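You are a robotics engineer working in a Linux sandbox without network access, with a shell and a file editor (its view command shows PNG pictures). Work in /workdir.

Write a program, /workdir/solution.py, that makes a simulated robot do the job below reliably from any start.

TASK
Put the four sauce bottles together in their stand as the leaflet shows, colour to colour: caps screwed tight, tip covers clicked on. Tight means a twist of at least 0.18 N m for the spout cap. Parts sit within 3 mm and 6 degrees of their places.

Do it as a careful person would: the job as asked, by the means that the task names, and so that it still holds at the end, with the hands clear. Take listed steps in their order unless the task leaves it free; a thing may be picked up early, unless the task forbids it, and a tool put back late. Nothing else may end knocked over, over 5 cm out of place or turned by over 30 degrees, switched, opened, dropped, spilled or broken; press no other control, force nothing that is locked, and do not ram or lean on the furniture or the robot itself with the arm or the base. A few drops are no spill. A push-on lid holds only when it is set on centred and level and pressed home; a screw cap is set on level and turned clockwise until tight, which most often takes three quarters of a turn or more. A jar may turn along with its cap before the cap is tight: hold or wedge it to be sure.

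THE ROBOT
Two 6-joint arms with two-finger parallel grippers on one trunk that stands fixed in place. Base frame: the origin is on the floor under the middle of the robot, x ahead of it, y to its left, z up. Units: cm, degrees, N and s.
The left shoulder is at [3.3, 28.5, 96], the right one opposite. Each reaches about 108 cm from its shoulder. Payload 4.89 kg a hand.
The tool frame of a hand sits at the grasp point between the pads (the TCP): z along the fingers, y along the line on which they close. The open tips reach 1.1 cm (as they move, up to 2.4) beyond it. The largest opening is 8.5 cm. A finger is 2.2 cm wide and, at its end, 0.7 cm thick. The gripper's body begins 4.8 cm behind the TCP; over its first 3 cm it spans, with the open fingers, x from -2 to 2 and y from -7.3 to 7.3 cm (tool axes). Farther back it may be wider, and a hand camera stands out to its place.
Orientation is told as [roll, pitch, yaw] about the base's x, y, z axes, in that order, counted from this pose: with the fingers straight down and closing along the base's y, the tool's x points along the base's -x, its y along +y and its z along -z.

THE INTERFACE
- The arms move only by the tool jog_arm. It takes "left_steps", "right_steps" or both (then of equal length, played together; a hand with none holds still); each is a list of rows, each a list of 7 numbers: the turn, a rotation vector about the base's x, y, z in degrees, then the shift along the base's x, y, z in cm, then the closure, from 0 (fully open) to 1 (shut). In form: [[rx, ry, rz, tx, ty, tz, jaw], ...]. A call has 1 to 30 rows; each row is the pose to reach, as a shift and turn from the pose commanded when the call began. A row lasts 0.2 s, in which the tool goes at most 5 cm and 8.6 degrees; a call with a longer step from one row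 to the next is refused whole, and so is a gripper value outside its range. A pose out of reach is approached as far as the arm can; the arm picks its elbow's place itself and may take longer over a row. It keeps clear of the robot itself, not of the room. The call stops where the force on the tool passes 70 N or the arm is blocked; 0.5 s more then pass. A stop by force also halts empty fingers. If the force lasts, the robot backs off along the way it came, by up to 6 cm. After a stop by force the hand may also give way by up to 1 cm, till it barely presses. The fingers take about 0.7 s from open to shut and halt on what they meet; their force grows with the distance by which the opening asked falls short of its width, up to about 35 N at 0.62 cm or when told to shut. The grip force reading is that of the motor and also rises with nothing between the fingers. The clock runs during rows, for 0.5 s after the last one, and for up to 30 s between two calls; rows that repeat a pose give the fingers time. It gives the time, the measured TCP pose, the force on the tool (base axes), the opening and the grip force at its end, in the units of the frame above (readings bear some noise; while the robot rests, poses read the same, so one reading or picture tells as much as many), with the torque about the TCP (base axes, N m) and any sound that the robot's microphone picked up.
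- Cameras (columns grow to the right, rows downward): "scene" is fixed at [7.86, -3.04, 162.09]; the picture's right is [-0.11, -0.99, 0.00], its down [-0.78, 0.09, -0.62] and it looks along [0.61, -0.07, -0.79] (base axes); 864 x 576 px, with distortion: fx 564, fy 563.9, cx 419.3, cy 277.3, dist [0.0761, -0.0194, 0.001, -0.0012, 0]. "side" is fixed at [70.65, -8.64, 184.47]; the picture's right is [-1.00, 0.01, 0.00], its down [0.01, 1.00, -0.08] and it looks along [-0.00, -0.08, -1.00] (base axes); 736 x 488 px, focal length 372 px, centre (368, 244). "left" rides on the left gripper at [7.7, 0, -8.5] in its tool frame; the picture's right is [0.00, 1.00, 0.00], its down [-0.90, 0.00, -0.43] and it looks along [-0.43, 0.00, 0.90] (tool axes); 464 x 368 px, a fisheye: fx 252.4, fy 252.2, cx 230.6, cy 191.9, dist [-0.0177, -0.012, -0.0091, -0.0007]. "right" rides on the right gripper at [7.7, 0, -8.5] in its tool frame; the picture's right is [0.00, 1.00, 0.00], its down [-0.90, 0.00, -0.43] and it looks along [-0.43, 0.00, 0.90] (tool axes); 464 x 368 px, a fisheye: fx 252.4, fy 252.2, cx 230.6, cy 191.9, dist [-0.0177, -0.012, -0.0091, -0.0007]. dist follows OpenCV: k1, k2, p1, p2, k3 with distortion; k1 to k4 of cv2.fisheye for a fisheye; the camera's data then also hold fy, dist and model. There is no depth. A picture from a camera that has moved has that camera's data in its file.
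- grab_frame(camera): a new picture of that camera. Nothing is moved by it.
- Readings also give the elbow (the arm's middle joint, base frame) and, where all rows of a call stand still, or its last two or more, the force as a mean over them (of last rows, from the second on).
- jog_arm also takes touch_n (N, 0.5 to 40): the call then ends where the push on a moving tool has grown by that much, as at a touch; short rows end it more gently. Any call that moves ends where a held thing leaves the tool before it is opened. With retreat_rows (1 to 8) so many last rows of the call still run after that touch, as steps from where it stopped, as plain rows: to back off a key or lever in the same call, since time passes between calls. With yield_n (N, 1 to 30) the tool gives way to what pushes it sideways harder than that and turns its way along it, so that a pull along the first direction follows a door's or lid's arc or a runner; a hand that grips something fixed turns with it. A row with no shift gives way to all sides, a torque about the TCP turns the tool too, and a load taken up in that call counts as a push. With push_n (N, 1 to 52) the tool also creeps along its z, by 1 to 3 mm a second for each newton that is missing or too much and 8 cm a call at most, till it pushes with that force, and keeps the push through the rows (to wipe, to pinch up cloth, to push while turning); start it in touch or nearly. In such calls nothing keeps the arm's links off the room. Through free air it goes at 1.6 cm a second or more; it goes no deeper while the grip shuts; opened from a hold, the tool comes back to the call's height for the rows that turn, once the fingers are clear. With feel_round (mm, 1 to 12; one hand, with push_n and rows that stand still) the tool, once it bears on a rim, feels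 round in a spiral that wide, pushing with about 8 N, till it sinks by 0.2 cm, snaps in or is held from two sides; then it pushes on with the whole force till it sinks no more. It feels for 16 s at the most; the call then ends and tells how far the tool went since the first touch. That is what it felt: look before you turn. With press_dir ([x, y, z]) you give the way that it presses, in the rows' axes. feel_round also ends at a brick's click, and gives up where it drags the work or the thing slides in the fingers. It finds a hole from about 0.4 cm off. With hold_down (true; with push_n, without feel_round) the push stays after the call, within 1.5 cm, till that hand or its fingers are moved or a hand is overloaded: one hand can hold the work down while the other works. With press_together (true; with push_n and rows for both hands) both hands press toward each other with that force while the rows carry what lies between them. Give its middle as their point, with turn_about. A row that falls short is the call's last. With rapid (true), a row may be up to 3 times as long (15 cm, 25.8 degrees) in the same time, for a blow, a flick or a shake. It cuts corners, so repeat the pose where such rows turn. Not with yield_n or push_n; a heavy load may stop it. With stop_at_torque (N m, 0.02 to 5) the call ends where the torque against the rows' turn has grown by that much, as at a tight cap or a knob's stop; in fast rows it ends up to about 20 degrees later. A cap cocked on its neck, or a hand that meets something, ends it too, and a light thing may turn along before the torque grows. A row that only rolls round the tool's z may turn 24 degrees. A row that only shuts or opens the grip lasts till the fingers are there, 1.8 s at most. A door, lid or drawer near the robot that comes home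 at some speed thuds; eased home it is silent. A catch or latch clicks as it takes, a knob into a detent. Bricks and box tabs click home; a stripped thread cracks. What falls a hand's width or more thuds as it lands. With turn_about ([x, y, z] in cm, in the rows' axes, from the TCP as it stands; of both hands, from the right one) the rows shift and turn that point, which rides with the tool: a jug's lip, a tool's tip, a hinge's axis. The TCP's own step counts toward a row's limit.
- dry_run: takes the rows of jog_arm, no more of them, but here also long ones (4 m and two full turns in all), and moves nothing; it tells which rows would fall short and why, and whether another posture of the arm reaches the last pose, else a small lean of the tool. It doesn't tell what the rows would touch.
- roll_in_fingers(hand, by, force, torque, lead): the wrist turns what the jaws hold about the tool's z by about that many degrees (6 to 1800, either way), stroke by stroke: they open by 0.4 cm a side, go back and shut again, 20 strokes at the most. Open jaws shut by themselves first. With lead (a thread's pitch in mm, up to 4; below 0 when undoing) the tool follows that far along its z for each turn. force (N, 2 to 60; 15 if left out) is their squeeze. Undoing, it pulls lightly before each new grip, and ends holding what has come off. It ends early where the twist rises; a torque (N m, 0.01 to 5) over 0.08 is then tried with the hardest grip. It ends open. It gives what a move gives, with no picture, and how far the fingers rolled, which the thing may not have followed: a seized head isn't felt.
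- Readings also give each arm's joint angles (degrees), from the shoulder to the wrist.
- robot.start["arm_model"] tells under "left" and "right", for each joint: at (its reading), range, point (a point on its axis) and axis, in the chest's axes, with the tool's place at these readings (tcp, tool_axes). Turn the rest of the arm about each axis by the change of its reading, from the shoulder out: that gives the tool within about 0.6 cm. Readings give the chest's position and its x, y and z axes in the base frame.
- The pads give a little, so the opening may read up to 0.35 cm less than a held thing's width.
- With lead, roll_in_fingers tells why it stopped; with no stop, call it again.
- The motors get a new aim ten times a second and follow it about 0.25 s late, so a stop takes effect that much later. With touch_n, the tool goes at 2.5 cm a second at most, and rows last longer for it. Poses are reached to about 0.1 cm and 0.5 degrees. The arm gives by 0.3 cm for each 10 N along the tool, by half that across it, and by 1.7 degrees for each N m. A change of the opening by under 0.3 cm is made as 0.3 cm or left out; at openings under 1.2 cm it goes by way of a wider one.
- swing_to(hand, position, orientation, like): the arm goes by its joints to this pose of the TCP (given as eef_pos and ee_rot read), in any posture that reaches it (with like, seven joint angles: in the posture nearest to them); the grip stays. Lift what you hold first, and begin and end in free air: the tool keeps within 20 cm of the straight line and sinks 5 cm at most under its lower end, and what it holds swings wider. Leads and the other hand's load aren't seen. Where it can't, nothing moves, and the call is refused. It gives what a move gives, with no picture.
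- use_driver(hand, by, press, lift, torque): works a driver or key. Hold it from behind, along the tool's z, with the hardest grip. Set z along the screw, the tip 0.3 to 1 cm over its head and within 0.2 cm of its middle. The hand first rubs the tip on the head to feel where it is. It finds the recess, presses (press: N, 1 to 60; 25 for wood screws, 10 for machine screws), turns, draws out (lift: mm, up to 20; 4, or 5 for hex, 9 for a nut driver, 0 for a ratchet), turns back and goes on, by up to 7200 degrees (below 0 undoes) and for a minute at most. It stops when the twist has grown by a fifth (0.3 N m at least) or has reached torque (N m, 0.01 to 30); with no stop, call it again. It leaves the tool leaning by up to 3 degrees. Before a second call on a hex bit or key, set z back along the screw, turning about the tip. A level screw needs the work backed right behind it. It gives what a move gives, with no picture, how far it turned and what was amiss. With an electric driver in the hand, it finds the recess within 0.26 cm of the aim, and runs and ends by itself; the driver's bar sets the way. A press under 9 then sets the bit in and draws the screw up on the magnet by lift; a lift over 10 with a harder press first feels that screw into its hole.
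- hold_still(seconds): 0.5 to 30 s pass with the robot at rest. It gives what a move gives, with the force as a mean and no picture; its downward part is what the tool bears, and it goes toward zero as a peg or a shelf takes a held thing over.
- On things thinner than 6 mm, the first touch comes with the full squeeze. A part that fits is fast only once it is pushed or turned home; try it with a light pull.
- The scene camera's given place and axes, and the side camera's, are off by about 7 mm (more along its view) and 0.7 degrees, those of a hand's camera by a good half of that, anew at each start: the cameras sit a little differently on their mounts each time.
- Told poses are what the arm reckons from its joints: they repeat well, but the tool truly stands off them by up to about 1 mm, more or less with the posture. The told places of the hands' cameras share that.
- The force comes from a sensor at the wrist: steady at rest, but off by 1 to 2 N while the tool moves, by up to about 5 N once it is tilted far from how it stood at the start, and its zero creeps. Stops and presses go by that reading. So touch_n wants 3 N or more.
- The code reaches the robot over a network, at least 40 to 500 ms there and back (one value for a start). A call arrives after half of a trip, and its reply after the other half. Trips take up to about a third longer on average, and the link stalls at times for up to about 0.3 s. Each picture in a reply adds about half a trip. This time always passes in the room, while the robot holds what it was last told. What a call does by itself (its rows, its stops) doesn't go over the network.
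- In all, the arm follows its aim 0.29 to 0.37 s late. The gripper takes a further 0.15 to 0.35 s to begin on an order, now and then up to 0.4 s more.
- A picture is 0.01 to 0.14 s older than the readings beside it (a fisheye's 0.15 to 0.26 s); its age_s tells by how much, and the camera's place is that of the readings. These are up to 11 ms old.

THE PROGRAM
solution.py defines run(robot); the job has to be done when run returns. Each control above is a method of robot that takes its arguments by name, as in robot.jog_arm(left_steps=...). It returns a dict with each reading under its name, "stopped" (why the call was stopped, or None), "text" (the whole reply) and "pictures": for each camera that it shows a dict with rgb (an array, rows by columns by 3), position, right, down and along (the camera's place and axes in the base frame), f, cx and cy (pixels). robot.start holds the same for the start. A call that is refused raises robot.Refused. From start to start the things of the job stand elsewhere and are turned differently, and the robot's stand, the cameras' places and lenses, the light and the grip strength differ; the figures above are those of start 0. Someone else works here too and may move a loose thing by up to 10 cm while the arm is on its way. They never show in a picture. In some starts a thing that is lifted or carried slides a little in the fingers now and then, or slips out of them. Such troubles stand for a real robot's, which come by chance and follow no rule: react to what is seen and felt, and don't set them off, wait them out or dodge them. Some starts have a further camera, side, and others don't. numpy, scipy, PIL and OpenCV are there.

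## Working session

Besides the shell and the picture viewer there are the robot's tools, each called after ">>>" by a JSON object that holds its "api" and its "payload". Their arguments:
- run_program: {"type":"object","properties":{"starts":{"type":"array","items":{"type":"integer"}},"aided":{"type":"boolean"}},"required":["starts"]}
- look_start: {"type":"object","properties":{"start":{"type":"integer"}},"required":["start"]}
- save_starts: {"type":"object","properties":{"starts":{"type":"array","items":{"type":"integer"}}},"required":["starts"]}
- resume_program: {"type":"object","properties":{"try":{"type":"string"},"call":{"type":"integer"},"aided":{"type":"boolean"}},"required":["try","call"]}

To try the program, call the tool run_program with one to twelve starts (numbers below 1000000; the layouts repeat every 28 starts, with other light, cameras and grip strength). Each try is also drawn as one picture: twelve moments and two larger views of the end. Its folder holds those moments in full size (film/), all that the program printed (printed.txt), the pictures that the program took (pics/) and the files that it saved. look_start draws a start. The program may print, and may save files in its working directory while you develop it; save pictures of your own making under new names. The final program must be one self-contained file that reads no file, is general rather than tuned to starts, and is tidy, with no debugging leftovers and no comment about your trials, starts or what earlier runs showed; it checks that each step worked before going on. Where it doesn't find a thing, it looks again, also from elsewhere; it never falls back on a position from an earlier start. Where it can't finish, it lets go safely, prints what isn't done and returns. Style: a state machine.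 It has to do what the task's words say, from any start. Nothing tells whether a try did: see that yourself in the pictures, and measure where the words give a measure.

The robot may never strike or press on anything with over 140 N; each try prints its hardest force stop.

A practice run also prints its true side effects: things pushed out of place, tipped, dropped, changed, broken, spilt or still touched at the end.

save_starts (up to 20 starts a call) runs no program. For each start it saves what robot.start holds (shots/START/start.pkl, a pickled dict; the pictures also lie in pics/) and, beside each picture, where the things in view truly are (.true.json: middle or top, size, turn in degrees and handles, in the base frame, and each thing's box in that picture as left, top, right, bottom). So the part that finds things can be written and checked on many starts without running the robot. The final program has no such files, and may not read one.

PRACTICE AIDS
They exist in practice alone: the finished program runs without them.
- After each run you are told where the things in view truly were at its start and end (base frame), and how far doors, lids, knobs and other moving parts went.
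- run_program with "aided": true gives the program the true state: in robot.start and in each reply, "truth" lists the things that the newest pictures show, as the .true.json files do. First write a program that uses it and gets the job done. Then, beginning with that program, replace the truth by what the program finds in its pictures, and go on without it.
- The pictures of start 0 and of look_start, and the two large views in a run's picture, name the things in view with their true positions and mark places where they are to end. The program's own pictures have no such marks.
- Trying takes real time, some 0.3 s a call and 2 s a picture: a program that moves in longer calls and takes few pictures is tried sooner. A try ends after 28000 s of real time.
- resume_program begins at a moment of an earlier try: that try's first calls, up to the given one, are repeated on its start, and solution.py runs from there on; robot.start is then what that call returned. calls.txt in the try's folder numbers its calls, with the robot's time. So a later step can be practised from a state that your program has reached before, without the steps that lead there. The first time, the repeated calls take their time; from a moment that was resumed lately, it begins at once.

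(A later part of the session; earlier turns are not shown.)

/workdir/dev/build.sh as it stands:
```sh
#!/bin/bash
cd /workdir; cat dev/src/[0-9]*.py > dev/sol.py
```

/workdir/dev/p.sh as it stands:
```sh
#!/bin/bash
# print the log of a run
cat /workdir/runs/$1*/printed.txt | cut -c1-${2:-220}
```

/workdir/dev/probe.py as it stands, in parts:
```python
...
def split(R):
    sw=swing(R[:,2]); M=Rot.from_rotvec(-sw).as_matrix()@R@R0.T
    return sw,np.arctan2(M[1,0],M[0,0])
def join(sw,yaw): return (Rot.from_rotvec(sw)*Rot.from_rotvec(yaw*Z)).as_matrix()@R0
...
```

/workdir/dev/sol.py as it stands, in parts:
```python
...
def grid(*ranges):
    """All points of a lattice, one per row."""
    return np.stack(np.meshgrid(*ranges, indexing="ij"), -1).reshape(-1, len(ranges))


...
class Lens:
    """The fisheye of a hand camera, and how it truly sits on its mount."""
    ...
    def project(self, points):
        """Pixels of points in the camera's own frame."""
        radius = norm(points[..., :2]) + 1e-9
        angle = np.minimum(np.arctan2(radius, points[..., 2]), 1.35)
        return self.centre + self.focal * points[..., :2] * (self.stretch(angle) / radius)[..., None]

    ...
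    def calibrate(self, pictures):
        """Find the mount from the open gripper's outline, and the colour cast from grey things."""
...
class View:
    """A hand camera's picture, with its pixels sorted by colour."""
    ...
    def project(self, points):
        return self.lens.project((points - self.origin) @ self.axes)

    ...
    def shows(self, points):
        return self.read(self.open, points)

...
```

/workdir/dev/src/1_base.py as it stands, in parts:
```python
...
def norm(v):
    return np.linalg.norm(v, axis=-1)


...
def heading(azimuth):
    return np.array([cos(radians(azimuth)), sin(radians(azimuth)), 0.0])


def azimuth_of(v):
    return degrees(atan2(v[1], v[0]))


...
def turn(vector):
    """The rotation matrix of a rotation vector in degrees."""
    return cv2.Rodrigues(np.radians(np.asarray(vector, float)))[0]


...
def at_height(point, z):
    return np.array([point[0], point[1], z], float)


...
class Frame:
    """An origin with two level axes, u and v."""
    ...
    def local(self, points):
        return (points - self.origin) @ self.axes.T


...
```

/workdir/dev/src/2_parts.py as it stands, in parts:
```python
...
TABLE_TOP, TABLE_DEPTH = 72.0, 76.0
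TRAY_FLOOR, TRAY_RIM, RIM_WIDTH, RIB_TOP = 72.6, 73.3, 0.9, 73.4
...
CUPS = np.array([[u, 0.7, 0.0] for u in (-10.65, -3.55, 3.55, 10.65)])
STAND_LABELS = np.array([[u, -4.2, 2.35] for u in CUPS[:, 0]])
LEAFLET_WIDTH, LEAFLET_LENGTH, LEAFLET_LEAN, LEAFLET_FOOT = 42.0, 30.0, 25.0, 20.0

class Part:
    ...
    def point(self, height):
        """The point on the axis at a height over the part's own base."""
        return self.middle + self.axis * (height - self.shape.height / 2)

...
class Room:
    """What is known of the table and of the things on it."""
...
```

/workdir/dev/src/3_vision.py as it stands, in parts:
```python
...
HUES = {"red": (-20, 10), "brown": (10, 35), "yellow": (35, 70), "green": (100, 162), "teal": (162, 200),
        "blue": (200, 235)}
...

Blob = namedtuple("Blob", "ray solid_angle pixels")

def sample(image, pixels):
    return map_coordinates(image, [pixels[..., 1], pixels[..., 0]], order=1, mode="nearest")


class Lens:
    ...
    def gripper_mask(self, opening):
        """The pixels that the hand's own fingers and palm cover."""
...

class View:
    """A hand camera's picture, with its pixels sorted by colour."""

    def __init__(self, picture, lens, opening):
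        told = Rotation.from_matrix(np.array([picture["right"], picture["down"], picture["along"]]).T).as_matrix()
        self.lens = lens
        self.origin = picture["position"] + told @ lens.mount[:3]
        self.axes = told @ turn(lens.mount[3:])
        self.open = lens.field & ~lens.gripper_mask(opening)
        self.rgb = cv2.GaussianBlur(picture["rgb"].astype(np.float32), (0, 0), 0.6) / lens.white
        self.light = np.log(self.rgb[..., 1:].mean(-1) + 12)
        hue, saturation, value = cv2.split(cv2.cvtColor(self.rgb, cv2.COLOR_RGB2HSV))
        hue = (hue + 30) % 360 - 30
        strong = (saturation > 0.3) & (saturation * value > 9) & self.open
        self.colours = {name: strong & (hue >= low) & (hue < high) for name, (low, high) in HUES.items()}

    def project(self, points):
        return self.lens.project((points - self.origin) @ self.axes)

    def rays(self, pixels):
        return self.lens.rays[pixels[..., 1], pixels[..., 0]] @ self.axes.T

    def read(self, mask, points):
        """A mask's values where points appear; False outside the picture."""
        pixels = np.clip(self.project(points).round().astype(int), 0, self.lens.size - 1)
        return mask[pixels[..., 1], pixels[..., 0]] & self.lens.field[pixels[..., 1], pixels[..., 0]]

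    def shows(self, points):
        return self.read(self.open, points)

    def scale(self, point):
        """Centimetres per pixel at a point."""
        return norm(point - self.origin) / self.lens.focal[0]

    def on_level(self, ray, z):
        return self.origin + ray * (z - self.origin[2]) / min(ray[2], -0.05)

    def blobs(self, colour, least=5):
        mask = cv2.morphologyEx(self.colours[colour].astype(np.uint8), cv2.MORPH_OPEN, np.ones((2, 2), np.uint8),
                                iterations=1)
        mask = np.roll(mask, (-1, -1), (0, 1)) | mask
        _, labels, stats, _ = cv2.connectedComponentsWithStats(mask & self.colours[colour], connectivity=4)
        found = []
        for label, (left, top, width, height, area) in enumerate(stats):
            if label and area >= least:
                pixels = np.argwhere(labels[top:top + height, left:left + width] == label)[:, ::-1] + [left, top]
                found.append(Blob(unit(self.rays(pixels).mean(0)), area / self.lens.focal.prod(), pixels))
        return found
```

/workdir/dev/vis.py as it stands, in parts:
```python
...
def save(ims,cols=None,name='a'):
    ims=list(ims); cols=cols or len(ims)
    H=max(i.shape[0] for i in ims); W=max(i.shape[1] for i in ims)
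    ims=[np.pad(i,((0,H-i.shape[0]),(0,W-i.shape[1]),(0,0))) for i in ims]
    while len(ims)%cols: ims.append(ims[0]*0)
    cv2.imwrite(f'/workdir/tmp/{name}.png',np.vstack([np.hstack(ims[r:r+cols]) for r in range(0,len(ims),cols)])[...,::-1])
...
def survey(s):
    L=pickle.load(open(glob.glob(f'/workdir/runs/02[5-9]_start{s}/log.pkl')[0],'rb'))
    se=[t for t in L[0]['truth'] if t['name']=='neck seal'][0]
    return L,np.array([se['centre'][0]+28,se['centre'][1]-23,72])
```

```bash
cd /workdir; ls runs/022_start0 runs/023_start0; for r in 013 022 023; do echo == $r; cat runs/${r}_start0/solution.py 2>/dev/null | head -70; done
```

```text
runs/022_start0:
calls.txt
film
film.png
log.pkl
pics
printed.txt
solution.py

runs/023_start0:
calls.txt
film
film.png
log.pkl
pics
printed.txt
solution.py
== 013
import sys; sys.path.insert(0,'/workdir/dev')
from probe import *
def run(robot):
    a=A(robot); R=Ry(45); h='right'
    VV=np.array([[62.1,-25.6,72],[86.5,-27.5,72.6],[76.3,-43,72]])
    for i,err in enumerate((0*U,0.15*U,0.3*V)):
        g=VV[i]+Z*(1.05+2.45)
        a.mv(h,g*[1,1,0]+Z*95,R,jaw=J(3)); a.mv(h,g,R); a.grip(h,1); a.mv(h,g*[1,1,0]+Z*95,R)
        n=N[i]+err+Z*3.5
        a.mv(h,n+Z*5,R); a.mv(h,n+Z*0.3,R); a.shot(h,'above')
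        press(a,h,0.2,12,15)
        a.shot(h,'down')
        a.grip(h,J(3)); a.mv(h,n+Z*2,R); a.shot(h,'after')
        a.mv(h,n+Z*6,R)
== 022
import sys; sys.path.insert(0,'/workdir/dev')
from probe import *
def run(robot):
    a=A(robot); h='right'; a.jaw[h]=1; l='left'
    n=np.array([64.1,-3.93,87.6])
    def pr(t=''):
        L=a.last; print(t,L['left_eef_pos'][2],L['left_ee_rot'][2],L['left_wrist_force'],L['left_wrist_torque'][2],L['right_wrist_force'],L['stopped'],extra(L))
    a.grip(h,J(6)); a.mv(h,n+Z*8,Ry(45),jaw=J(5.8))
    R=Ry(45,62,45); c=n*[1,1,0]+Z*79.8-V*1.2
    a.mv(h,n-V*14+Z*8,Ry(45,30,45)); a.mv(h,c-R[:,2]*7,R); a.shot(h,'before'); a.mv(h,c,R,step=1,touch_n=5); a.grip(h,J(4.6)); a.shot(h,'hold')
    a.mv(l,n+Z*12,Ry(-30),jaw=J(5.6)); a.mv(l,n,Ry(-30),touch_n=5); a.shot(l,'over'); a.shot('scene')
    for rep in range(5):
        a.grip(l,1)
        a.last=robot.jog_arm(left_steps=[[0,0,-10*i,0,0,-0.0077*i,1] for i in range(1,7)],stop_at_torque=0.06); pr('stroke')
        if a.last['stopped']: break
        a.grip(l,J(5.6)); a.mv(l,n-Z*0.05*(rep+1),Ry(-30))
    for k in range(24):
        a.last=robot.jog_arm(left_steps=[[0,0,-2.5,0,0,0,1]]*3); pr('turn')
        if a.last['left_wrist_torque'][2]>0.45: break
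    a.shot(h,'turned')
== 023
import sys; sys.path.insert(0,'/workdir/dev')
from probe import *
def run(robot):
    a=A(robot); h='right'; l='left'; a.jaw[h]=J(4.6); a.jaw[l]=1
    a.grip(l,J(5.6)); a.mv(l,a.pose(l)[0]+Z*12); a.mv(l,PARK[l],Ry(0))
    a.grip(h,J(5.8)); p,R=a.pose(h); a.mv(h,p-R[:,2]*8); a.mv(h,[60,-25,98],Ry(42),jaw=J(3))
    c=np.array([70.1,-36.2,72.7]); ax=az(42)
    R=Ry(42,45,222); print(R.round(2))
    corner=c+ax*0.1; corner[2]=72.15
    g=corner+R[:,0]*1.1-R[:,2]*tip(1.4)
    a.mv(h,g+Z*20,R); a.mv(h,g+Z*3,R); a.shot(h,'pre'); a.mv(h,g,R,touch_n=4,quiet=False); a.shot(h,'at'); a.grip(h,1); a.shot(h,'grip'); a.mv(h,g+Z*22,R); a.shot(h,'held')
    off=R.T@(c-g); print(off, R.T@ax)
    R2=Ry(45,45,45); print(R2@R.T@ax)
    t=np.array([64.1,-4.0,90.25])
    a.mv(h,t+Z*6-V*10,R2); a.mv(h,t+Z*1.4-R2@off,R2); a.shot(h,'above')
    a.mv(l,*a.campose(t,14,U*0.9-V*0.2-Z*0.35,-Z)) if 0 else None
    press(a,h,0.2,16,25)
    a.shot(h,'down')
    a.grip(h,J(3)); a.shot(h,'open'); a.mv(h,a.pose(h)[0]+Z*3); a.shot(h,'after')
```

```bash
cd /workdir; for r in 005 013 023; do echo == $r; dev/p.sh $r 170 | head -60; done
```

```text
== 005
grip 0.100 right [53.12, -33.27, 101.64] [0.0, -0.1, 0.0] F [0.1, 0.1, -0.2] T [-0.01, 0.03, 0.0] open 7.63 0.0 None 1.5 []
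grip 0.200 right [53.12, -33.27, 101.64] [0.0, -0.1, 0.0] F [-0.2, 0.2, 0.2] T [-0.03, -0.02, 0.0] open 6.84 0.1 None 3.2 []
grip 0.300 right [53.12, -33.27, 101.64] [0.0, -0.1, 0.0] F [0.0, 0.0, -0.2] T [-0.01, 0.01, 0.0] open 5.92 0.0 None 4.9 []
grip 0.400 right [53.12, -33.27, 101.64] [0.0, -0.1, 0.0] F [-0.3, 0.2, -0.1] T [-0.03, -0.04, 0.01] open 5.13 0.0 None 6.8 []
grip 0.500 right [53.12, -33.27, 101.64] [0.0, -0.1, 0.0] F [-0.2, 0.1, -0.2] T [-0.02, -0.02, 0.01] open 4.23 0.1 None 8.5 []
grip 0.600 right [53.12, -33.27, 101.64] [0.0, -0.1, 0.0] F [0.2, 0.0, -0.1] T [-0.01, 0.02, 0.0] open 3.45 0.0 None 10.2 []
grip 0.700 right [53.12, -33.27, 101.64] [0.0, -0.1, 0.0] F [0.0, 0.1, 0.1] T [-0.01, -0.01, 0.0] open 2.52 0.1 None 11.9 []
grip 0.800 right [53.12, -33.27, 101.64] [0.0, -0.1, 0.0] F [0.2, 0.2, -0.1] T [-0.02, 0.01, 0.0] open 1.71 0.2 None 13.8 []
grip 0.900 right [53.12, -33.27, 101.64] [0.0, -0.1, 0.0] F [-0.1, 0.1, 0.3] T [-0.02, -0.01, 0.0] open 0.87 0.1 None 15.5 []
grip 0.950 right [53.12, -33.27, 101.64] [0.0, 0.0, 0.0] F [0.1, 0.2, -0.2] T [-0.04, 0.01, 0.0] open 0.35 0.1 None 18.0 []
grip 1.000 right [53.12, -33.27, 101.64] [0.0, -0.1, 0.0] F [-0.1, 0.0, 0.0] T [-0.01, -0.02, 0.0] open 0.0 28.3 None 19.3 []
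grip 0.900 right [53.12, -33.27, 101.64] [0.0, -0.1, 0.0] F [0.0, 0.1, 0.0] T [-0.03, -0.01, 0.0] open 0.81 0.1 None 20.9 []
grip 0.800 right [53.12, -33.27, 101.64] [0.0, -0.1, 0.0] F [-0.1, 0.0, 0.1] T [0.0, -0.01, 0.0] open 1.68 0.1 None 22.6 []
grip 0.500 right [53.12, -33.27, 101.64] [0.0, -0.1, 0.0] F [0.1, 0.2, -0.2] T [-0.04, 0.01, 0.0] open 4.29 0.1 None 24.6 []
[ 55  16 115] left [55.02, 16.04, 114.96] [0.0, -0.1, 0.0] F [0.3, -0.5, -0.1] T [0.07, 0.05, 0.0] open 8.53 0.1 None 26.4 []
[ 59.87   2.13 108.72] left [58.9, 4.68, 110.06] [-111.5, 64.6, 2.5] F [0.8, -0.2, 0.7] T [0.05, 0.04, -0.08] open 8.53 0.0 None 30.8 ['left hand out of reach, approached
[ 54.1 -25.6  98. ] right [54.11, -25.55, 98.02] [-0.1, 0.0, 0.0] F [-0.6, -0.2, 0.2] T [0.02, -0.08, 0.03] open 6.0 0.0 None 32.1 []
[ 62.1  -25.6   81.75] right [62.04, -25.66, 81.7] [0.0, 0.1, 0.0] F [-0.2, -0.1, 0.2] T [0.0, -0.03, 0.03] open 6.0 0.0 None 33.8 []
[ 62.1  -25.6   75.75] right [62.13, -25.56, 75.82] [0.0, 0.0, 0.0] F [-0.2, 0.6, 0.2] T [-0.09, -0.03, 0.02] open 6.0 0.0 None 34.9 []
grip 1.000 right [62.15, -25.58, 75.77] [0.0, -0.1, 0.0] F [0.0, 0.3, 0.0] T [-0.05, -0.01, 0.01] open 1.19 35.1 None 37.2 []
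[ 62.1  -25.6   81.75] right [62.09, -25.56, 81.74] [0.0, 0.0, 0.0] F [-0.1, 0.7, -0.6] T [-0.11, -0.03, -0.02] open 1.19 34.8 None 38.3 []
[ 54.1 -25.6  98. ] right [54.05, -25.63, 97.95] [0.0, -0.1, 0.0] F [-0.4, 0.2, -0.2] T [-0.06, -0.04, -0.02] open 1.19 35.0 None 40.0 []
[ 54.05 -25.63 100.  ] right [54.04, -25.61, 100.02] [0.0, 0.0, 0.0] F [-0.2, 0.6, -0.7] T [-0.1, -0.02, 0.0] open 1.19 34.9 None 40.9 []
[ 70.49  -8.49 114.5 ] right [70.56, -8.45, 114.56] [0.0, 0.0, -44.8] F [0.2, 0.2, -0.1] T [-0.04, 0.04, 0.01] open 1.19 35.1 None 43.0 []
[ 62.    0.  114.5] right [61.96, -0.04, 114.49] [0.1, 0.0, -45.2] F [0.0, 0.2, -0.2] T [-0.03, 0.01, 0.01] open 1.19 34.2 None 44.6 []
[ 70.49  -8.49 114.5 ] right [70.57, -8.5, 114.54] [0.1, 0.0, -45.2] F [-0.3, 0.8, -0.8] T [-0.14, -0.04, -0.01] open 1.19 34.6 None 46.4 []
[ 54.1 -25.6  98. ] right [53.99, -25.62, 97.9] [0.0, 0.0, 0.2] F [0.2, 0.0, 0.1] T [0.02, 0.06, 0.0] open 1.19 34.7 None 48.7 []
[ 62.1  -25.6   81.75] right [62.12, -25.59, 81.8] [0.0, 0.1, 0.2] F [0.0, 0.3, 0.0] T [-0.05, 0.01, 0.02] open 1.19 35.4 None 50.4 []
[ 62.1  -25.6   75.75] right [62.16, -25.58, 75.77] [-0.1, -0.1, -0.4] F [-0.8, 0.6, 2.1] T [-0.03, 0.02, 0.03] open 1.19 34.5 None 51.5 []
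grip 0.300 right [62.15, -25.58, 75.76] [-0.1, -0.1, -0.4] F [-0.5, 0.4, 0.1] T [-0.07, -0.06, 0.02] open 6.0 0.0 None 53.4 []
[ 62.1  -25.6   81.75] right [62.1, -25.61, 81.75] [0.0, 0.0, 0.1] F [-0.2, 0.1, -0.5] T [-0.02, -0.03, -0.02] open 6.0 0.0 None 54.5 []
[ 54.1 -25.6  98. ] right [54.1, -25.59, 97.99] [0.0, -0.1, 0.1] F [0.0, 0.1, -0.2] T [-0.01, 0.0, 0.0] open 6.0 0.0 None 56.2 []
[ 62.1 -36.2  98. ] right [62.05, -36.23, 98.0] [0.2, 0.1, -48.1] F [-0.5, 0.8, -0.4] T [-0.12, -0.07, 0.0] open 6.0 0.1 None 58.3 []
[ 70.1 -36.2  80.7] right [70.13, -36.16, 80.66] [-0.1, 0.3, -48.0] F [-0.2, 0.5, -0.1] T [-0.09, -0.02, 0.0] open 6.0 0.2 None 60.1 []
[ 70.1 -36.2  74.7] right [70.13, -36.24, 74.8] [-0.1, -0.3, -48.0] F [-1.7, 0.1, 3.4] T [0.07, -0.07, 0.05] open 6.0 0.0 None 61.2 []
grip 1.000 right [70.07, -36.23, 74.7] [-0.1, -0.4, -47.9] F [0.1, 0.2, -0.3] T [-0.05, 0.0, 0.0] open 1.8 34.8 None 63.7 []
[ 70.1 -36.2  80.7] right [70.14, -36.21, 80.74] [0.1, 0.2, -47.9] F [-0.3, 0.1, -1.0] T [-0.04, -0.04, 0.01] open 1.8 34.6 None 64.8 []
[ 62.1 -36.2  98. ] right [62.11, -36.18, 97.97] [-0.3, 0.0, -48.0] F [0.1, 0.1, -0.4] T [-0.01, 0.01, 0.0] open 1.8 35.0 None 66.5 []
[ 62.11 -36.18 100.  ] right [62.08, -36.2, 100.03] [-0.3, 0.0, -47.9] F [-0.4, 0.4, -0.5] T [-0.06, -0.05, 0.0] open 1.8 34.7 None 67.3 []
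[ 70.49  -8.49 114.5 ] right [70.53, -8.46, 114.42] [0.2, 0.0, -45.4] F [0.2, 0.2, -0.2] T [-0.05, 0.03, 0.01] open 1.8 34.2 None 69.8 []
[ 62.    0.  114.5] right [61.94, -0.03, 114.5] [-0.1, -0.2, -45.0] F [0.3, -0.1, -0.1] T [0.03, 0.04, -0.01] open 1.8 34.6 None 71.4 []
[ 70.49  -8.49 114.5 ] right [70.54, -8.53, 114.57] [-0.1, 0.0, -45.0] F [-0.6, 0.5, 0.3] T [-0.11, -0.1, 0.01] open 1.8 34.8 None 73.1 []
[ 62.1 -36.2  98. ] right [62.05, -36.15, 98.04] [0.3, 0.2, -47.8] F [-0.3, 0.4, -0.1] T [-0.04, -0.02, 0.03] open 1.8 34.6 None 75.6 []
[ 70.1 -36.2  80.7] right [70.14, -36.22, 80.65] [-0.1, -0.2, -47.7] F [-0.7, 0.2, 0.3] T [-0.04, -0.08, 0.0] open 1.8 34.8 None 77.3 []
[ 70.1 -36.2  74.7] right [70.08, -36.11, 74.7] [0.1, 0.3, -48.2] F [-0.6, 1.3, 1.3] T [-0.1, -0.07, 0.01] open 1.77 34.9 None 78.4 []
grip 0.300 right [70.08, -36.19, 74.7] [0.0, 0.4, -48.2] F [-1.6, -0.8, 0.1] T [-0.07, 0.03, 0.04] open 5.92 0.1 None 80.3 []
[ 70.1 -36.2  80.7] right [70.06, -36.19, 80.69] [0.0, -0.3, -48.2] F [-0.1, 0.0, -0.5] T [-0.02, 0.01, -0.02] open 5.97 0.0 None 81.5 []
[ 62.1 -36.2  98. ] right [62.11, -36.18, 97.99] [0.1, -0.2, -47.7] F [-0.3, 0.2, -0.2] T [-0.04, -0.03, 0.0] open 5.97 0.0 None 83.2 []
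[ 88.  -26.4  98. ] right [88.02, -26.39, 98.03] [-0.1, 0.5, -0.1] F [-0.1, 0.4, 0.1] T [-0.08, -0.03, 0.03] open 5.97 0.0 None 85.3 []
[ 96.  -26.4  81.8] right [95.97, -26.39, 81.84] [-0.1, 0.0, -0.2] F [-0.1, 0.3, 0.3] T [-0.03, -0.02, 0.02] open 5.97 0.1 None 87.0 []
[ 96.  -26.4  75.8] right [96.03, -26.43, 75.75] [0.3, -0.2, 0.2] F [-0.5, 0.6, -0.1] T [-0.11, -0.07, 0.02] open 5.97 0.0 None 88.2 []
grip 1.000 right [96.02, -26.43, 75.78] [0.3, -0.2, 0.2] F [0.0, 0.7, 0.2] T [-0.1, 0.01, 0.02] open 4.47 34.3 None 90.7 []
[ 96.  -26.4  81.8] right [96.05, -26.44, 81.75] [-0.3, 0.0, 0.2] F [-0.4, 0.3, -0.5] T [-0.06, -0.04, 0.01] open 4.47 34.7 None 91.8 []
[ 88.  -26.4  98. ] right [87.93, -26.36, 98.02] [0.1, 0.1, -0.3] F [0.0, 0.7, -0.1] T [-0.1, 0.01, 0.0] open 4.47 34.8 None 93.7 []
[ 87.93 -26.36 100.  ] right [87.94, -26.38, 99.99] [0.3, 0.0, -0.3] F [-0.1, 0.6, -0.8] T [-0.12, -0.01, 0.0] open 4.47 35.4 None 94.6 []
[ 70.49  -8.49 112.5 ] right [70.55, -8.51, 112.54] [-0.4, 0.0, -45.1] F [0.0, 0.4, -0.4] T [-0.06, 0.01, -0.01] open 4.47 34.8 None 96.7 []
[ 62.    0.  112.5] right [61.98, 0.03, 112.48] [0.1, 0.1, -45.0] F [-0.2, -0.2, 0.0] T [0.03, -0.02, 0.0] open 4.47 34.5 None 98.2 []
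[ 70.49  -8.49 112.5 ] right [70.47, -8.43, 112.51] [0.1, 0.0, -44.9] F [-0.4, 0.5, -0.1] T [-0.08, -0.04, 0.01] open 4.47 34.8 None 100.0 []
[ 88.  -26.4  98. ] right [88.03, -26.45, 98.08] [0.3, -0.3, 0.0] F [-0.3, 0.8, 0.2] T [-0.12, -0.01, 0.02] open 4.47 34.9 None 102.3 []
[ 96.  -26.4  81.8] right [96.0, -26.36, 81.84] [-0.3, 0.1, -0.1] F [-0.2, 0.6, 0.4] T [-0.07, -0.01, 0.01] open 4.47 34.7 None 104.0 []
== 013
grip 1.000 right [62.13, -25.6, 75.48] [0.1, 0.1, 44.9] F [0.0, 0.2, -0.3] T [-0.03, 0.0, 0.03] open 1.19 34.9 None 239.6 []
   [59.01, 1.07, 89.64] [0.3, 0.3, 0.3] []
   [59.02, 1.08, 89.44] [0.2, 0.6, -0.1] []
   [59.01, 1.09, 89.23] [0.1, 0.3, 0.0] []
   [59.03, 1.11, 89.04] [-0.4, 0.6, 0.0] []
   [59.0, 1.09, 88.84] [-0.4, 0.4, -0.1] []
   [59.03, 1.11, 88.75] [-0.3, 0.3, 2.9] []
   [59.03, 1.12, 88.71] [-0.3, 0.5, 5.0] []
   [59.06, 1.14, 88.62] [-0.4, 0.1, 7.7] []
   [59.02, 1.14, 88.49] [-0.1, 0.0, 10.1] []
   [59.04, 1.13, 88.34] [-1.1, 0.0, 10.9] []
   [59.0, 1.11, 88.28] [-0.1, 0.4, 13.3] []
   [59.03, 1.13, 88.21] [-0.5, 0.1, 16.3] []
grip 0.648 right [59.07, 1.16, 88.6] [-0.1, -0.3, 44.9] F [0.0, 0.5, -0.2] T [-0.07, 0.03, 0.0] open 2.96 0.0 None 261.1 []
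grip 1.000 right [86.45, -27.46, 76.13] [-0.1, -0.4, 45.0] F [-0.7, 1.1, 0.7] T [-0.1, -0.06, 0.01] open 1.19 34.9 None 269.3 []
   [64.07, -4.04, 89.6] [-0.4, 0.5, 0.2] []
   [64.06, -4.03, 89.4] [-0.3, 0.5, 0.1] []
   [64.05, -4.01, 89.18] [-0.2, 0.6, 0.0] []
   [64.06, -4.02, 89.0] [0.1, 0.5, 0.0] []
   [64.06, -4.02, 88.86] [-0.5, 0.8, 1.6] []
   [64.08, -3.99, 88.83] [-0.2, 1.1, 6.0] []
   [64.11, -3.96, 88.76] [-0.6, 0.7, 7.2] []
   [64.13, -3.98, 88.56] [-0.4, 1.2, 8.2] []
   [64.15, -3.95, 88.51] [-1.7, 0.6, 12.0] []
   [64.11, -3.97, 88.32] [-1.0, 0.7, 11.6] []
   [64.12, -4.0, 88.26] [-1.4, 1.3, 14.5] []
   [64.14, -4.0, 88.17] [-1.8, 0.8, 17.9] []
grip 0.648 right [64.16, -3.96, 88.59] [-0.2, -0.2, 45.0] F [-0.1, 0.5, -0.3] T [-0.07, -0.01, 0.01] open 2.96 0.0 None 291.7 []
grip 1.000 right [76.31, -42.97, 75.46] [-0.2, -0.2, 45.0] F [-0.2, 0.8, 0.8] T [-0.13, -0.03, 0.0] open 1.19 34.7 None 300.2 []
   [69.21, -8.69, 89.63] [-0.3, 0.4, 0.3] []
   [69.18, -8.67, 89.46] [-0.3, 0.5, 0.2] []
   [69.2, -8.67, 89.24] [-0.5, 0.9, -0.1] []
   [69.2, -8.68, 89.05] [-0.3, 0.5, -0.1] []
   [69.2, -8.67, 88.84] [0.0, 0.6, 0.0] []
   [69.21, -8.7, 88.76] [-0.5, 0.1, 2.6] []
   [69.22, -8.69, 88.76] [-1.1, 0.0, 6.0] []
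   [69.26, -8.68, 88.64] [-1.2, 0.0, 8.6] []
   [69.21, -8.67, 88.52] [-0.8, 0.0, 10.2] []
   [69.26, -8.69, 88.34] [-1.2, -0.5, 10.9] []
   [69.22, -8.68, 88.33] [-0.8, -0.7, 13.1] []
   [69.22, -8.66, 88.22] [-1.1, -0.4, 15.2] []
grip 0.648 right [69.23, -8.68, 88.58] [-0.1, 0.0, 45.0] F [-0.1, 0.6, 2.0] T [-0.05, 0.03, 0.02] open 3.04 0.3 None 321.6 []
== 023
grip 0.343 left [64.15, -3.98, 87.36] [-0.2, 0.0, -63.7] F [-0.6, -0.1, -0.4] T [0.01, -0.08, 0.0] open 5.63 0.1 None 545.1 []
grip 0.320 right [63.28, -4.8, 79.82] [-0.1, -62.2, 45.3] F [3.9, 1.6, -1.1] T [0.0, 0.16, 0.22] open 5.89 0.0 None 552.2 []
[[-0.53 -0.67 -0.53]
 [-0.47  0.74 -0.47]
 [ 0.71 -0.   -0.71]]
[ 70.88 -35.5   74.66] right [70.94, -35.43, 74.7] [0.3, 45.4, 42.1] F [-1.4, -0.6, -0.4] T [-0.03, -0.05, 0.08] open 2.96 0.0 None 561.8 []
grip 1.000 right [70.94, -35.46, 74.68] [0.8, 45.0, 42.4] F [-1.4, -0.8, -0.2] T [0.0, -0.06, 0.06] open 1.36 35.3 None 563.6 []
[-6.40380592e-01 -1.04643575e-14  2.12984509e+00] [-7.07106781e-01 -8.25327924e-17 -7.07106781e-01]
[-7.56576452e-17 -7.66174820e-17  1.00000000e+00]
   [62.77, -5.42, 92.45] [2.8, 1.1, -0.4] []
   [62.78, -5.42, 92.28] [2.8, 1.2, -0.7] []
   [62.78, -5.43, 92.08] [3.1, 1.1, -0.1] []
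   [62.77, -5.43, 91.89] [2.7, 1.4, -0.7] []
   [62.77, -5.4, 91.67] [2.8, 1.1, -0.5] []
   [62.76, -5.42, 91.47] [2.4, 0.7, -0.9] []
   [62.78, -5.43, 91.38] [2.7, 1.3, 2.1] []
   [62.77, -5.44, 91.37] [2.5, 1.4, 5.4] []
   [62.77, -5.41, 91.35] [2.6, 1.6, 9.3] []
   [62.77, -5.41, 91.34] [2.2, 1.3, 11.7] []
   [62.78, -5.38, 91.07] [2.4, 1.4, 10.6] []
   [62.79, -5.39, 91.0] [1.7, 1.1, 14.0] []
   [62.79, -5.38, 90.95] [1.4, 0.8, 16.3] []
   [62.79, -5.39, 90.88] [1.4, 1.3, 18.7] []
   [62.75, -5.36, 90.8] [1.2, 1.6, 21.7] []
   [62.75, -5.38, 90.54] [1.3, 2.4, 20.5] ['heard: snap']
grip 0.648 right [62.72, -5.37, 90.48] [-0.5, -46.4, 45.2] F [2.8, 1.1, -0.6] T [-0.07, 0.2, 0.13] open 2.99 0.0 None 590.4 []
```

```bash
cd /workdir; cat > tmp/t3.py <<'E'
import sys,time; sys.path.insert(0,'/workdir/dev')
import sol as S
from vis import *
def views(s):
    L,O=survey(s); out=[]
    for h in('left','right'):
        E=[e for e in L if e['cam']==h]; lens=S.Lens(E[0]['pic']); lens.calibrate([e['pic'] for e in E])
        out+=[S.View(e['pic'],lens,8.53) for e in E]
    T={}
    for e in L:
        for t in e['truth']: T[(t['name'],tuple(t['centre']))]=t
    return out,list(T.values()),O
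def rect(v,o,ex,ey,xr,yr,res):
    x,y=np.meshgrid(np.arange(*xr,res),np.arange(yr[1],yr[0],-res)); P=np.array(o)+x[...,None]*ex+y[...,None]*ey
    uv=v.project(P).astype('f4'); im=cv2.remap(v.rgb,uv[...,0],uv[...,1],cv2.INTER_CUBIC); ok=v.shows(P)
    return im,ok
if __name__=='__main__':
    out=[]
    for s in (29,31,34):
        vs,T,O=views(s); print(s,len(T),[t for t in T if 'stand' in t['name']])
        G=0;N=0
        for v in vs:
            im,ok=rect(v,O,U,V,(-50,60),(-28,60),0.25); l=np.log(im[...,1:].mean(-1).clip(0)+12)
            g=np.hypot(*np.gradient(l)); ok=cv2.erode(ok.astype('u1'),np.ones((3,3)))>0
            G=G+np.minimum(g,0.08)*ok; N=N+ok
        im=(G/np.maximum(N,1)*3100).clip(0,255).astype('u1'); out.append(grid(np.dstack([im]*3),(-50,60),(-28,60),0.25,10))
    save(out,3)
E
python tmp/t3.py
```

```text
29 16 [{'name': 'bottle stand', 'centre': [72.6, 8.2, 74.4], 'size': [28.8, 10.0, 4.8], 'yaw': -48.0, 'tilt': 0, 'foot_top_z': [72.0, 76.8]}]
31 16 [{'name': 'bottle stand', 'centre': [66.0, -7.0, 74.4], 'size': [28.8, 10.0, 4.8], 'yaw': -45.0, 'tilt': 0, 'foot_top_z': [72.0, 76.8]}]
34 16 [{'name': 'bottle stand', 'centre': [76.2, -9.0, 74.4], 'size': [28.8, 10.0, 4.8], 'yaw': -46.0, 'tilt': 0, 'foot_top_z': [72.0, 76.8]}]
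```

View /workdir/tmp/a.png

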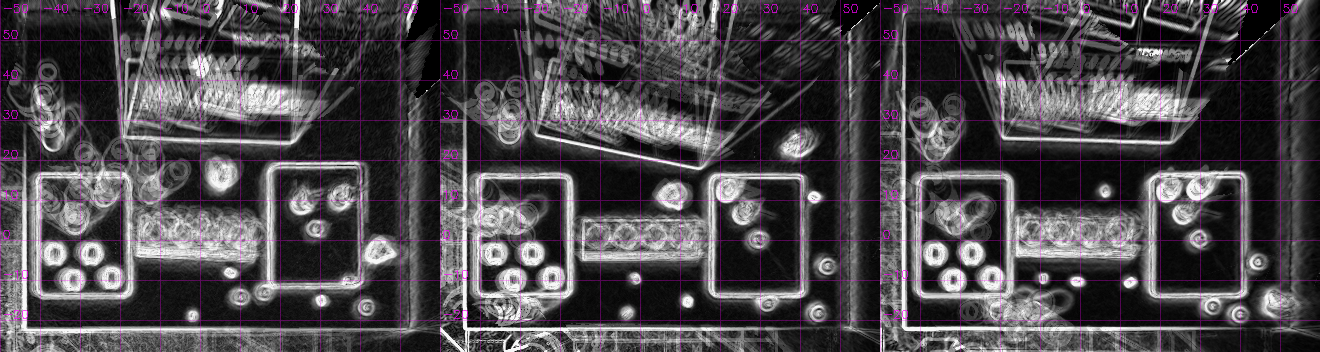

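```bash
cd /workdir; python - <<'E'
import re
p='dev/src/3_vision.py'; s=open(p).read()
a=s.index('class View:')
s=s[:a]+'''class View:
    """A hand camera's picture, with its pixels sorted by colour."""

    def __init__(self, picture, lens, opening):
        told = Rotation.from_matrix(np.array([picture["right"], picture["down"], picture["along"]]).T).as_matrix()
        self.lens = lens
        self.origin = picture["position"] + told @ lens.mount[:3]
        self.axes = told @ turn(lens.mount[3:])
        self.open = lens.field & ~lens.gripper_mask(opening)
        self.rgb = cv2.GaussianBlur(picture["rgb"].astype(np.float32), (0, 0), 0.6) / lens.white
        hue, saturation, value = cv2.split(cv2.cvtColor(self.rgb, cv2.COLOR_RGB2HSV))
        hue = (hue + 30) % 360 - 30
        self.light = np.log(self.rgb[..., 1:].mean(-1) + 12)
        self.chroma = saturation * value / 100
        strong = (saturation > 0.3) & (self.chroma > 0.09) & self.open
        self.colours = {name: strong & (hue >= low) & (hue < high) for name, (low, high) in HUES.items()}

    def project(self, points):
        return self.lens.project((points - self.origin) @ self.axes)

    def rays(self, pixels):
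        return self.lens.rays[pixels[..., 1], pixels[..., 0]] @ self.axes.T

    def under(self, mask, pixels):
        pixels = np.clip(pixels.round().astype(int), 0, self.lens.size - 1)
        return mask[pixels[..., 1], pixels[..., 0]]

    def shows(self, points, colour=None):
        """Whether points lie in the open part of the picture, and on a colour if one is given."""
        return self.under(self.colours[colour] if colour else self.open, self.project(points))

    def scale(self, point):
        """Centimetres per pixel at a point."""
        return norm(point - self.origin) / self.lens.focal[0]

    def on_level(self, rays, z):
        return self.origin + rays * ((z - self.origin[2]) / np.minimum(rays[..., 2], -0.05))[..., None]

    def blobs(self, colour):
        mask = cv2.morphologyEx(self.colours[colour].astype(np.uint8), cv2.MORPH_OPEN, np.ones((3, 3), np.uint8))
        mask = cv2.dilate(mask, np.ones((3, 3), np.uint8)) & self.colours[colour]
        found = []
        for contour in cv2.findContours(mask, cv2.RETR_EXTERNAL, cv2.CHAIN_APPROX_NONE)[0]:
            border = contour[:, 0]
            free = self.under(self.open, border[:, None] + grid([-1, 0, 1], [-1, 0, 1])).all(1)
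            moments = cv2.moments(contour)
            middle = np.round([moments["m10"], moments["m01"]] / np.float64(moments["m00"])).astype(int)
            pixels = moments["m00"] + len(border) / 2
            found.append(Blob(self.rays(middle), pixels / self.lens.focal.prod(), self.rays(border[free]), free.mean()))
        return found
'''
s=s.replace('Blob = namedtuple("Blob", "ray solid_angle pixels")','Blob = namedtuple("Blob", "ray solid_angle border wholeness")')
open(p,'w').write(s)
E
cat > dev/src/4_survey.py <<'E'


# ------------------------------------------------------------- finding things by their edges

def edge(start, end, step, count=24):
    """A pattern of point pairs along a line: the first of each is brighter and lies a step off it."""
    points = np.linspace(start, end, count)
    return np.array([points + step, points - step])


def ring(bright, dark, count=32):
    """A pattern of point pairs on two circles."""
    ways = np.array([heading(360 * n / count) for n in range(count)])
    return np.array([ways * bright, ways * dark])


def contrast(views, pairs, layer="light", limit=9.0):
    """The mean step between the paired points of patterns (..., 2, count, 3)."""
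    total = seen = 0
    for view in views:
        pixels = view.project(pairs)
        shown = view.under(view.open, pixels).all(-2)
        values = sample(getattr(view, layer), pixels)
        total = total + (np.clip(values[..., 0, :] - values[..., 1, :], -limit, limit) * shown).sum(-1)
        seen = seen + shown.sum(-1)
    return total / np.maximum(seen, 0.6 * pairs.shape[-2])


def search(pattern, score, frame, ranges, rounds=2):
    """The frame, shifted and turned within ranges of (half, step) for u, v and yaw, where a pattern scores best."""
    halves, steps = np.array(ranges, float).T
    best = np.zeros(3)
    for _ in range(rounds + 1):
        trials = best + grid(*map(span, halves, steps))
        shape = (-1,) + (1,) * (pattern.ndim - 1)
        flat = (pattern[..., 0] + 1j * pattern[..., 1]) * np.exp(1j * np.radians(trials[:, 2])).reshape(shape)
        flat += (trials[:, 0] + 1j * trials[:, 1]).reshape(shape)
        scores = score(frame.point(np.stack(np.broadcast_arrays(flat.real, flat.imag, pattern[..., 2]), -1)))
        best = trials[scores.argmax()]
        halves, steps = np.minimum(halves, steps), steps / 3
    return Frame(frame.point([*best[:2], 0]), frame.yaw + best[2]), scores.max()


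FIXED = (0, 1)
LABEL_UPWARD = np.array([0, sin(radians(LABEL_LEAN)), cos(radians(LABEL_LEAN))])
LABEL_SPOTS = STAND_LABELS[:, None] + np.array([[u, 0, 0] + LABEL_UPWARD * w
                                                 for u in np.linspace(-3, 3, 5) for w in (-0.6, 0.6)])


def label_cover(views, spots):
    """For the spots (..., 4, count, 3) of the stand's labels: how well each colour covers each label."""
    cover = []
    for colour in SAUCES:
        shares = [view.shows(spots, colour).mean(-1) for view in views]
        cover.append(np.sort(shares, 0)[-3:].mean(0))
    return np.stack(cover, -1)


def find_stand(views):
    """The stand's frame and the order of its colours, from the row of labels; None if it is not in view."""
    pitch, guesses = CUPS[1, 0] - CUPS[0, 0], []
    for view in views:
        spots = [(colour, view.on_level(blob.ray, TABLE_TOP + STAND_LABELS[0, 2]))
                 for colour in SAUCES for blob in view.blobs(colour)]
        for (first, a), (second, b) in combinations(spots, 2):
            if first != second and abs(norm(a - b) - pitch) < 1.0:
                yaw = azimuth_of(b - a if np.cross(b - a, a)[2] > 0 else a - b)
                between = Frame(at_height((a + b) / 2, TABLE_TOP), yaw)
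                guesses += [Frame(between.point([n * pitch, -STAND_LABELS[0, 1], 0]), yaw) for n in (-1, 0, 1)]
    if not guesses:
        return None

    def score(spots):
        return label_cover(views, spots).max(-2).mean(-1)

    guess = guesses[score(np.array([frame.point(LABEL_SPOTS) for frame in guesses])).argmax()]
    stand, cover = search(LABEL_SPOTS, score, guess, [(0.9, 0.3), (0.9, 0.3), (4, 2)], rounds=0)
    order = [SAUCES[n] for n in label_cover(views, stand.point(LABEL_SPOTS)).argmax(-1)]
    return (refine_stand(views, stand), order) if cover > 0.6 and len(set(order)) == 4 else None


def refine_stand(views, stand):
    """The stand's frame, to a fraction of a pixel, from the borders of its labels."""
    gap = min(view.scale(stand.origin) for view in views)
    along, upward = np.array([1.0, 0, 0]), LABEL_UPWARD
    borders = []
    for label, side in product(STAND_LABELS, (1, -1)):
        for out, reach, other, length, count in ((upward, LABEL_HALF[1], along, 2.8, 5),
                                                 (along, LABEL_HALF[0], upward, 0.5, 3)):
            middle = label + side * reach * out
            borders.append(edge(middle - length * other, middle + length * other, -side * gap * out, count))
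    return search(np.concatenate(borders, 1), lambda pairs: contrast(views, pairs, "chroma"), stand,
                  [(0.45, 0.15), (0.45, 0.15), (1.5, 0.75)])[0]


def find_table(views, stand):
    """The table's frame, at its front left corner, and its width up to the wall."""
    def score(pairs):
        return contrast(views, pairs, limit=0.5)

    front = search(edge([-35, 0, 0], [35, 0, 0], [0, 0.5, 0]), score, Frame(stand.point([0, -22, 0]), stand.yaw),
                   [FIXED, (14, 0.5), (30, 1.0)], rounds=1)[0]
    table = search(edge([0, 2, 0], [0, 45, 0], [0.5, 0, 0]), score, Frame(front.point([-44, 0, 0]), front.yaw),
                   [(16, 0.4), FIXED, FIXED], rounds=1)[0]
    seam = np.concatenate([edge([side, 1, 0], [side, 60, 0], [side, 0, 0], 60) for side in (0.6, -0.6)], 1)
    wall = search(seam, lambda pairs: contrast(views, pairs, limit=0.1), Frame(table.point([97, 0, 0]), table.yaw),
                  [(7, 0.25), FIXED, FIXED], rounds=1)[0]
    return table, table.local(wall.origin)[0]


def find_leaflet(views, table, width):
    """The frame at the middle of the leaflet's lower edge."""
    def score(pairs):
        return contrast(views, pairs, limit=0.25)

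    half, upward = LEAFLET_WIDTH / 2, np.array([0, sin(radians(LEAFLET_LEAN)), cos(radians(LEAFLET_LEAN))])
    foot = edge([-15, 0, 0], [15, 0, 0], [0, 0.35, 0], 20)
    sides = [edge([side * half, 0, 0] + upward, [side * half, 0, 0] + 10 * upward, [-side * 0.35, 0, 0], 8)
             for side in (1, -1)]
    leaflet = Frame(table.point([width / 2 - 4, 47, 0]), table.yaw)
    leaflet = search(foot, score, leaflet, [FIXED, (11, 0.35), (21, 1.5)], rounds=1)[0]
    return search(np.concatenate([foot] + sides, 1), score, leaflet, [(16, 0.35), FIXED, FIXED], rounds=1)[0]


MAP_STEP = 0.2


def table_map(room, z):
    """A lattice of points over the table, as rows and columns."""
    columns, rows = np.meshgrid(np.arange(0, room.table_width, MAP_STEP), np.arange(0, TABLE_DEPTH, MAP_STEP))
    return room.table.point(np.dstack([columns, rows, np.full_like(rows, z - TABLE_TOP)]))


def find_trays(views, room):
    spots = table_map(room, TRAY_RIM)
    teal = sum(view.shows(spots, "teal").astype(int) for view in views)
    seen = sum(view.shows(spots).astype(int) for view in views)
    mask = cv2.morphologyEx((teal > 0.5 * seen).astype(np.uint8), cv2.MORPH_OPEN, np.ones((5, 5), np.uint8))
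    trays = []
    for contour in cv2.findContours(mask, cv2.RETR_EXTERNAL, cv2.CHAIN_APPROX_SIMPLE)[0]:
        middle, size, yaw = cv2.minAreaRect(contour)
        if min(size) * MAP_STEP > 12:
            frame = Frame(room.table.point([*np.multiply(middle, MAP_STEP), 0]), room.table.yaw + yaw)
            trays.append((frame, np.multiply(size, MAP_STEP / 2)))
    return trays
E
python - <<'E'
p='/workdir/dev/src/2_parts.py'; s=open(p).read()
s=s.replace('LEAFLET_WIDTH, LEAFLET_LENGTH','LABEL_HALF, LABEL_LEAN = (3.3, 0.9), 25.0\nLEAFLET_WIDTH, LEAFLET_LENGTH')
open(p,'w').write(s)
E
dev/build.sh; cat > tmp/t4.py <<'E'
import sys; sys.path.insert(0,'/workdir/tmp')
from t3 import *
np.set_printoptions(precision=2,suppress=True,linewidth=170)
for s in range(28,38):
    vs,T,O=views(s); t=time.time(); st=[t for t in T if 'stand' in t['name']][0]
    r=S.Room(); r.stand,r.order=S.find_stand(vs); t1=time.time()
    r.table,r.table_width=S.find_table(vs,r.stand); t2=time.time(); r.leaflet=S.find_leaflet(vs,r.table,r.table_width); t3=time.time(); r.trays=S.find_trays(vs,r)
    F=S.Frame(O,-45)
    print(s,r.stand.local(np.array(st['centre']))[:2],round(r.stand.yaw-st['yaw'],1),''.join(c[0] for c in r.order),'table',F.local(r.table.origin)[:2],round(r.table.yaw,2),round(r.table_width,2),'leaf',F.local(r.leaflet.origin)[:2],round(r.leaflet.yaw+45,1),[(F.local(f.origin)[:2],round(f.yaw%90-45,1),2*h) for f,h in r.trays],np.diff([t,t1,t2,t3,time.time()]))
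E
python tmp/t4.py | sed 's/array//g'
```

```text
28 [0.03 0.31] -0.2 byrg table [-43.56 -22.26] -44.85 95.92 leaf [ 1.45 22.1 ] 2.1 [(([-28.92,   0.78]), np.float64(0.1), ([29.6, 22.6])), (([28.48,  0.73]), np.float64(0.1), ([29.6, 23. ]))] [0.15 0.18 0.07 0.22]
29 [0.13 0.28] 0.1 byrg table [-44.14 -22.17] -45.21 96.0 leaf [ 1.9  24.95] -2.2 [(([28.15,  3.17]), np.float64(-0.2), ([29.6, 22.8])), (([-28.96,   0.68]), np.float64(-0.2), ([29.4, 22.6]))] [0.14 0.16 0.07 0.22]
30 [-0.15  0.28] 0.1 byrg table [-43.82 -22.12] -45.21 96.17 leaf [ 2.63 20.33] 1.3 [(([-29.04,   0.52]), np.float64(-0.2), ([22.6, 29.4])), (([27.75, -0.67]), np.float64(2.3), ([23.03, 29.54]))] [0.15 0.17 0.07 0.23]Traceback (most recent call last):
  File "/workdir/tmp/t4.py", line 6, in <module>
    r=S.Room(); r.stand,r.order=S.find_stand(vs); t1=time.time()
                ^^^^^^^^^^^^^^^
TypeError: cannot unpack non-iterable NoneType object
```

```bash
cd /workdir; cat > tmp/t5.py <<'E'
import sys; sys.path.insert(0,'/workdir/tmp')
from t3 import *
np.set_printoptions(precision=2,suppress=True,linewidth=170)
out=[]
def show(v):
    im=(v.rgb*0.5).astype('u1'); im[~v.open]//=3; im[~v.open,2]+=60
    for c,k in dict(red=(255,0,0),brown=(160,90,0),yellow=(255,255,0),green=(0,255,0),teal=(0,130,130),blue=(0,100,255)).items(): im[v.colours[c]]=k
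    return im
for s in (31,32,35):
    vs,T,O=views(s); st=[t for t in T if 'stand' in t['name']][0]; F=S.Frame(S.at_height(st['centre'],72),st['yaw'])
    for v in (vs[2],vs[3],vs[4]):
        P=F.point(S.LABEL_SPOTS); print(s,[np.round(v.shows(P[i],c).mean(),1) for i,c in enumerate(S.SAUCES)])
        im,ok=rect(v,F.point([0,-4.2,2.35]),F.u,S.LABEL_UPWARD@F.axes,(-15,15),(-3,3),0.065); 
        w=S.View.__new__(S.View); w.__dict__.update(v.__dict__); w.rgb=show(v).astype('f4'); im2,_=rect(w,F.point([0,-4.2,2.35]),F.u,S.LABEL_UPWARD@F.axes,(-15,15),(-3,3),0.065)
        out.append(np.vstack([grid(im.clip(0,255).astype('u1'),(-15,15),(-3,3),0.065,1),im2.clip(0,255).astype('u1')]))
save(out,3)
E
python tmp/t5.py | sed 's/np.float64//g'
```

```text
31 [(0.0), (0.0), (0.0), (0.0)]
31 [(0.0), (0.5), (0.3), (0.5)]
31 [(0.0), (0.4), (0.3), (0.4)]
32 [(0.0), (0.0), (0.0), (0.0)]
32 [(0.2), (0.5), (0.5), (0.3)]
32 [(0.0), (0.5), (0.4), (0.4)]
35 [(0.0), (0.5), (0.2), (0.0)]
35 [(0.1), (0.5), (0.2), (0.4)]
35 [(0.0), (0.6), (0.5), (0.5)]
```

View /workdir/tmp/a.png

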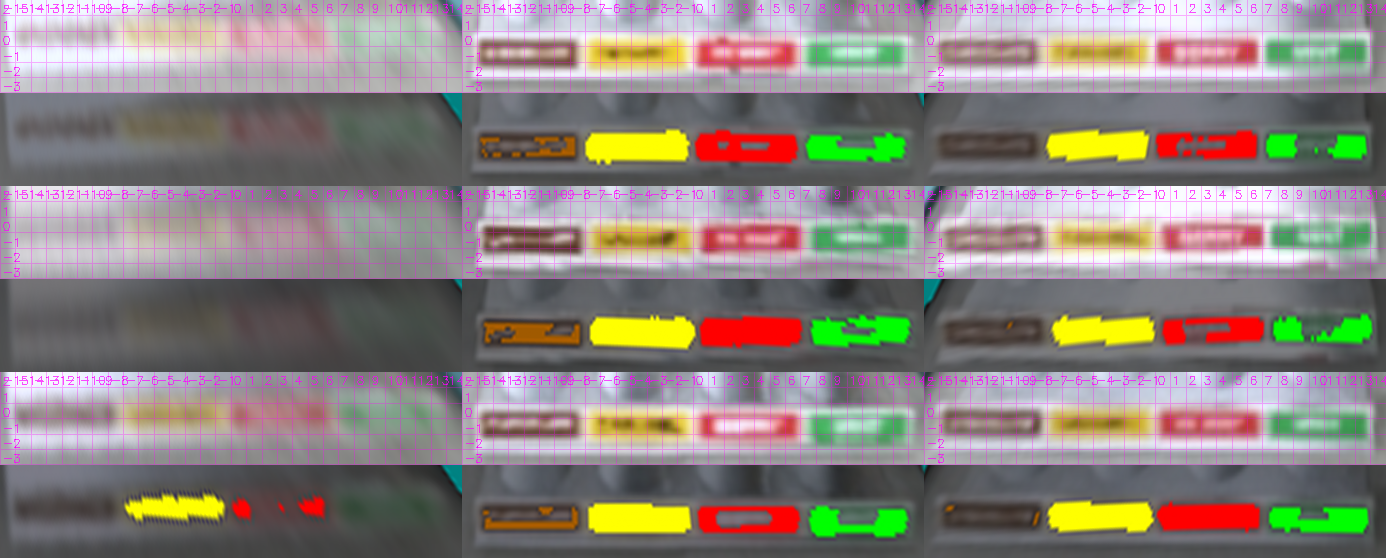

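```bash
cd /workdir; cat > tmp/t6.py <<'E'
import sys; sys.path.insert(0,'/workdir/tmp')
from t3 import *
from scipy.optimize import minimize
np.set_printoptions(precision=3,suppress=True,linewidth=170)
D=[]
for s in range(28,38):
    vs,T,O=views(s); st=[t for t in T if 'stand' in t['name']][0]; F=S.Frame(S.at_height(st['centre'],72),st['yaw'])
    D+=[(v,F) for v in vs]
def pat(x,gap):
    v,z,hu,hw,lean,pitch,du=x; up=np.array([0,np.sin(np.radians(lean)),np.cos(np.radians(lean))]); al=np.array([1.,0,0]); B=[]
    for k in (-1.5,-.5,.5,1.5):
        for side in(1,-1):
            for out,reach,other,length,count in((up,hw,al,2.8,7),(al,hu,up,0.4,3)):
                m=np.array([k*pitch+du,v,z])+side*reach*out; B.append(S.edge(m-length*other,m+length*other,-side*gap*out,count))
    return np.concatenate(B,1)
def cost(x): 
    P=pat(x,0.2); return -sum(S.contrast([v],F.point(P),'chroma') for v,F in D)
x=np.array([-4.5,1.8,3.3,0.9,25,7.1,0])
r=minimize(cost,x,method='Nelder-Mead',options=dict(initial_simplex=np.vstack([x,x+np.diag([.2,.2,.1,.1,8,.05,.1])]),maxfev=500)); print(r.x,r.fun,cost(x))
E
python tmp/t6.py
```

```text
[-4.306  2.007  3.152  0.628 59.579  7.137 -0.026] -15.10978059040794 -8.466459226363064
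```

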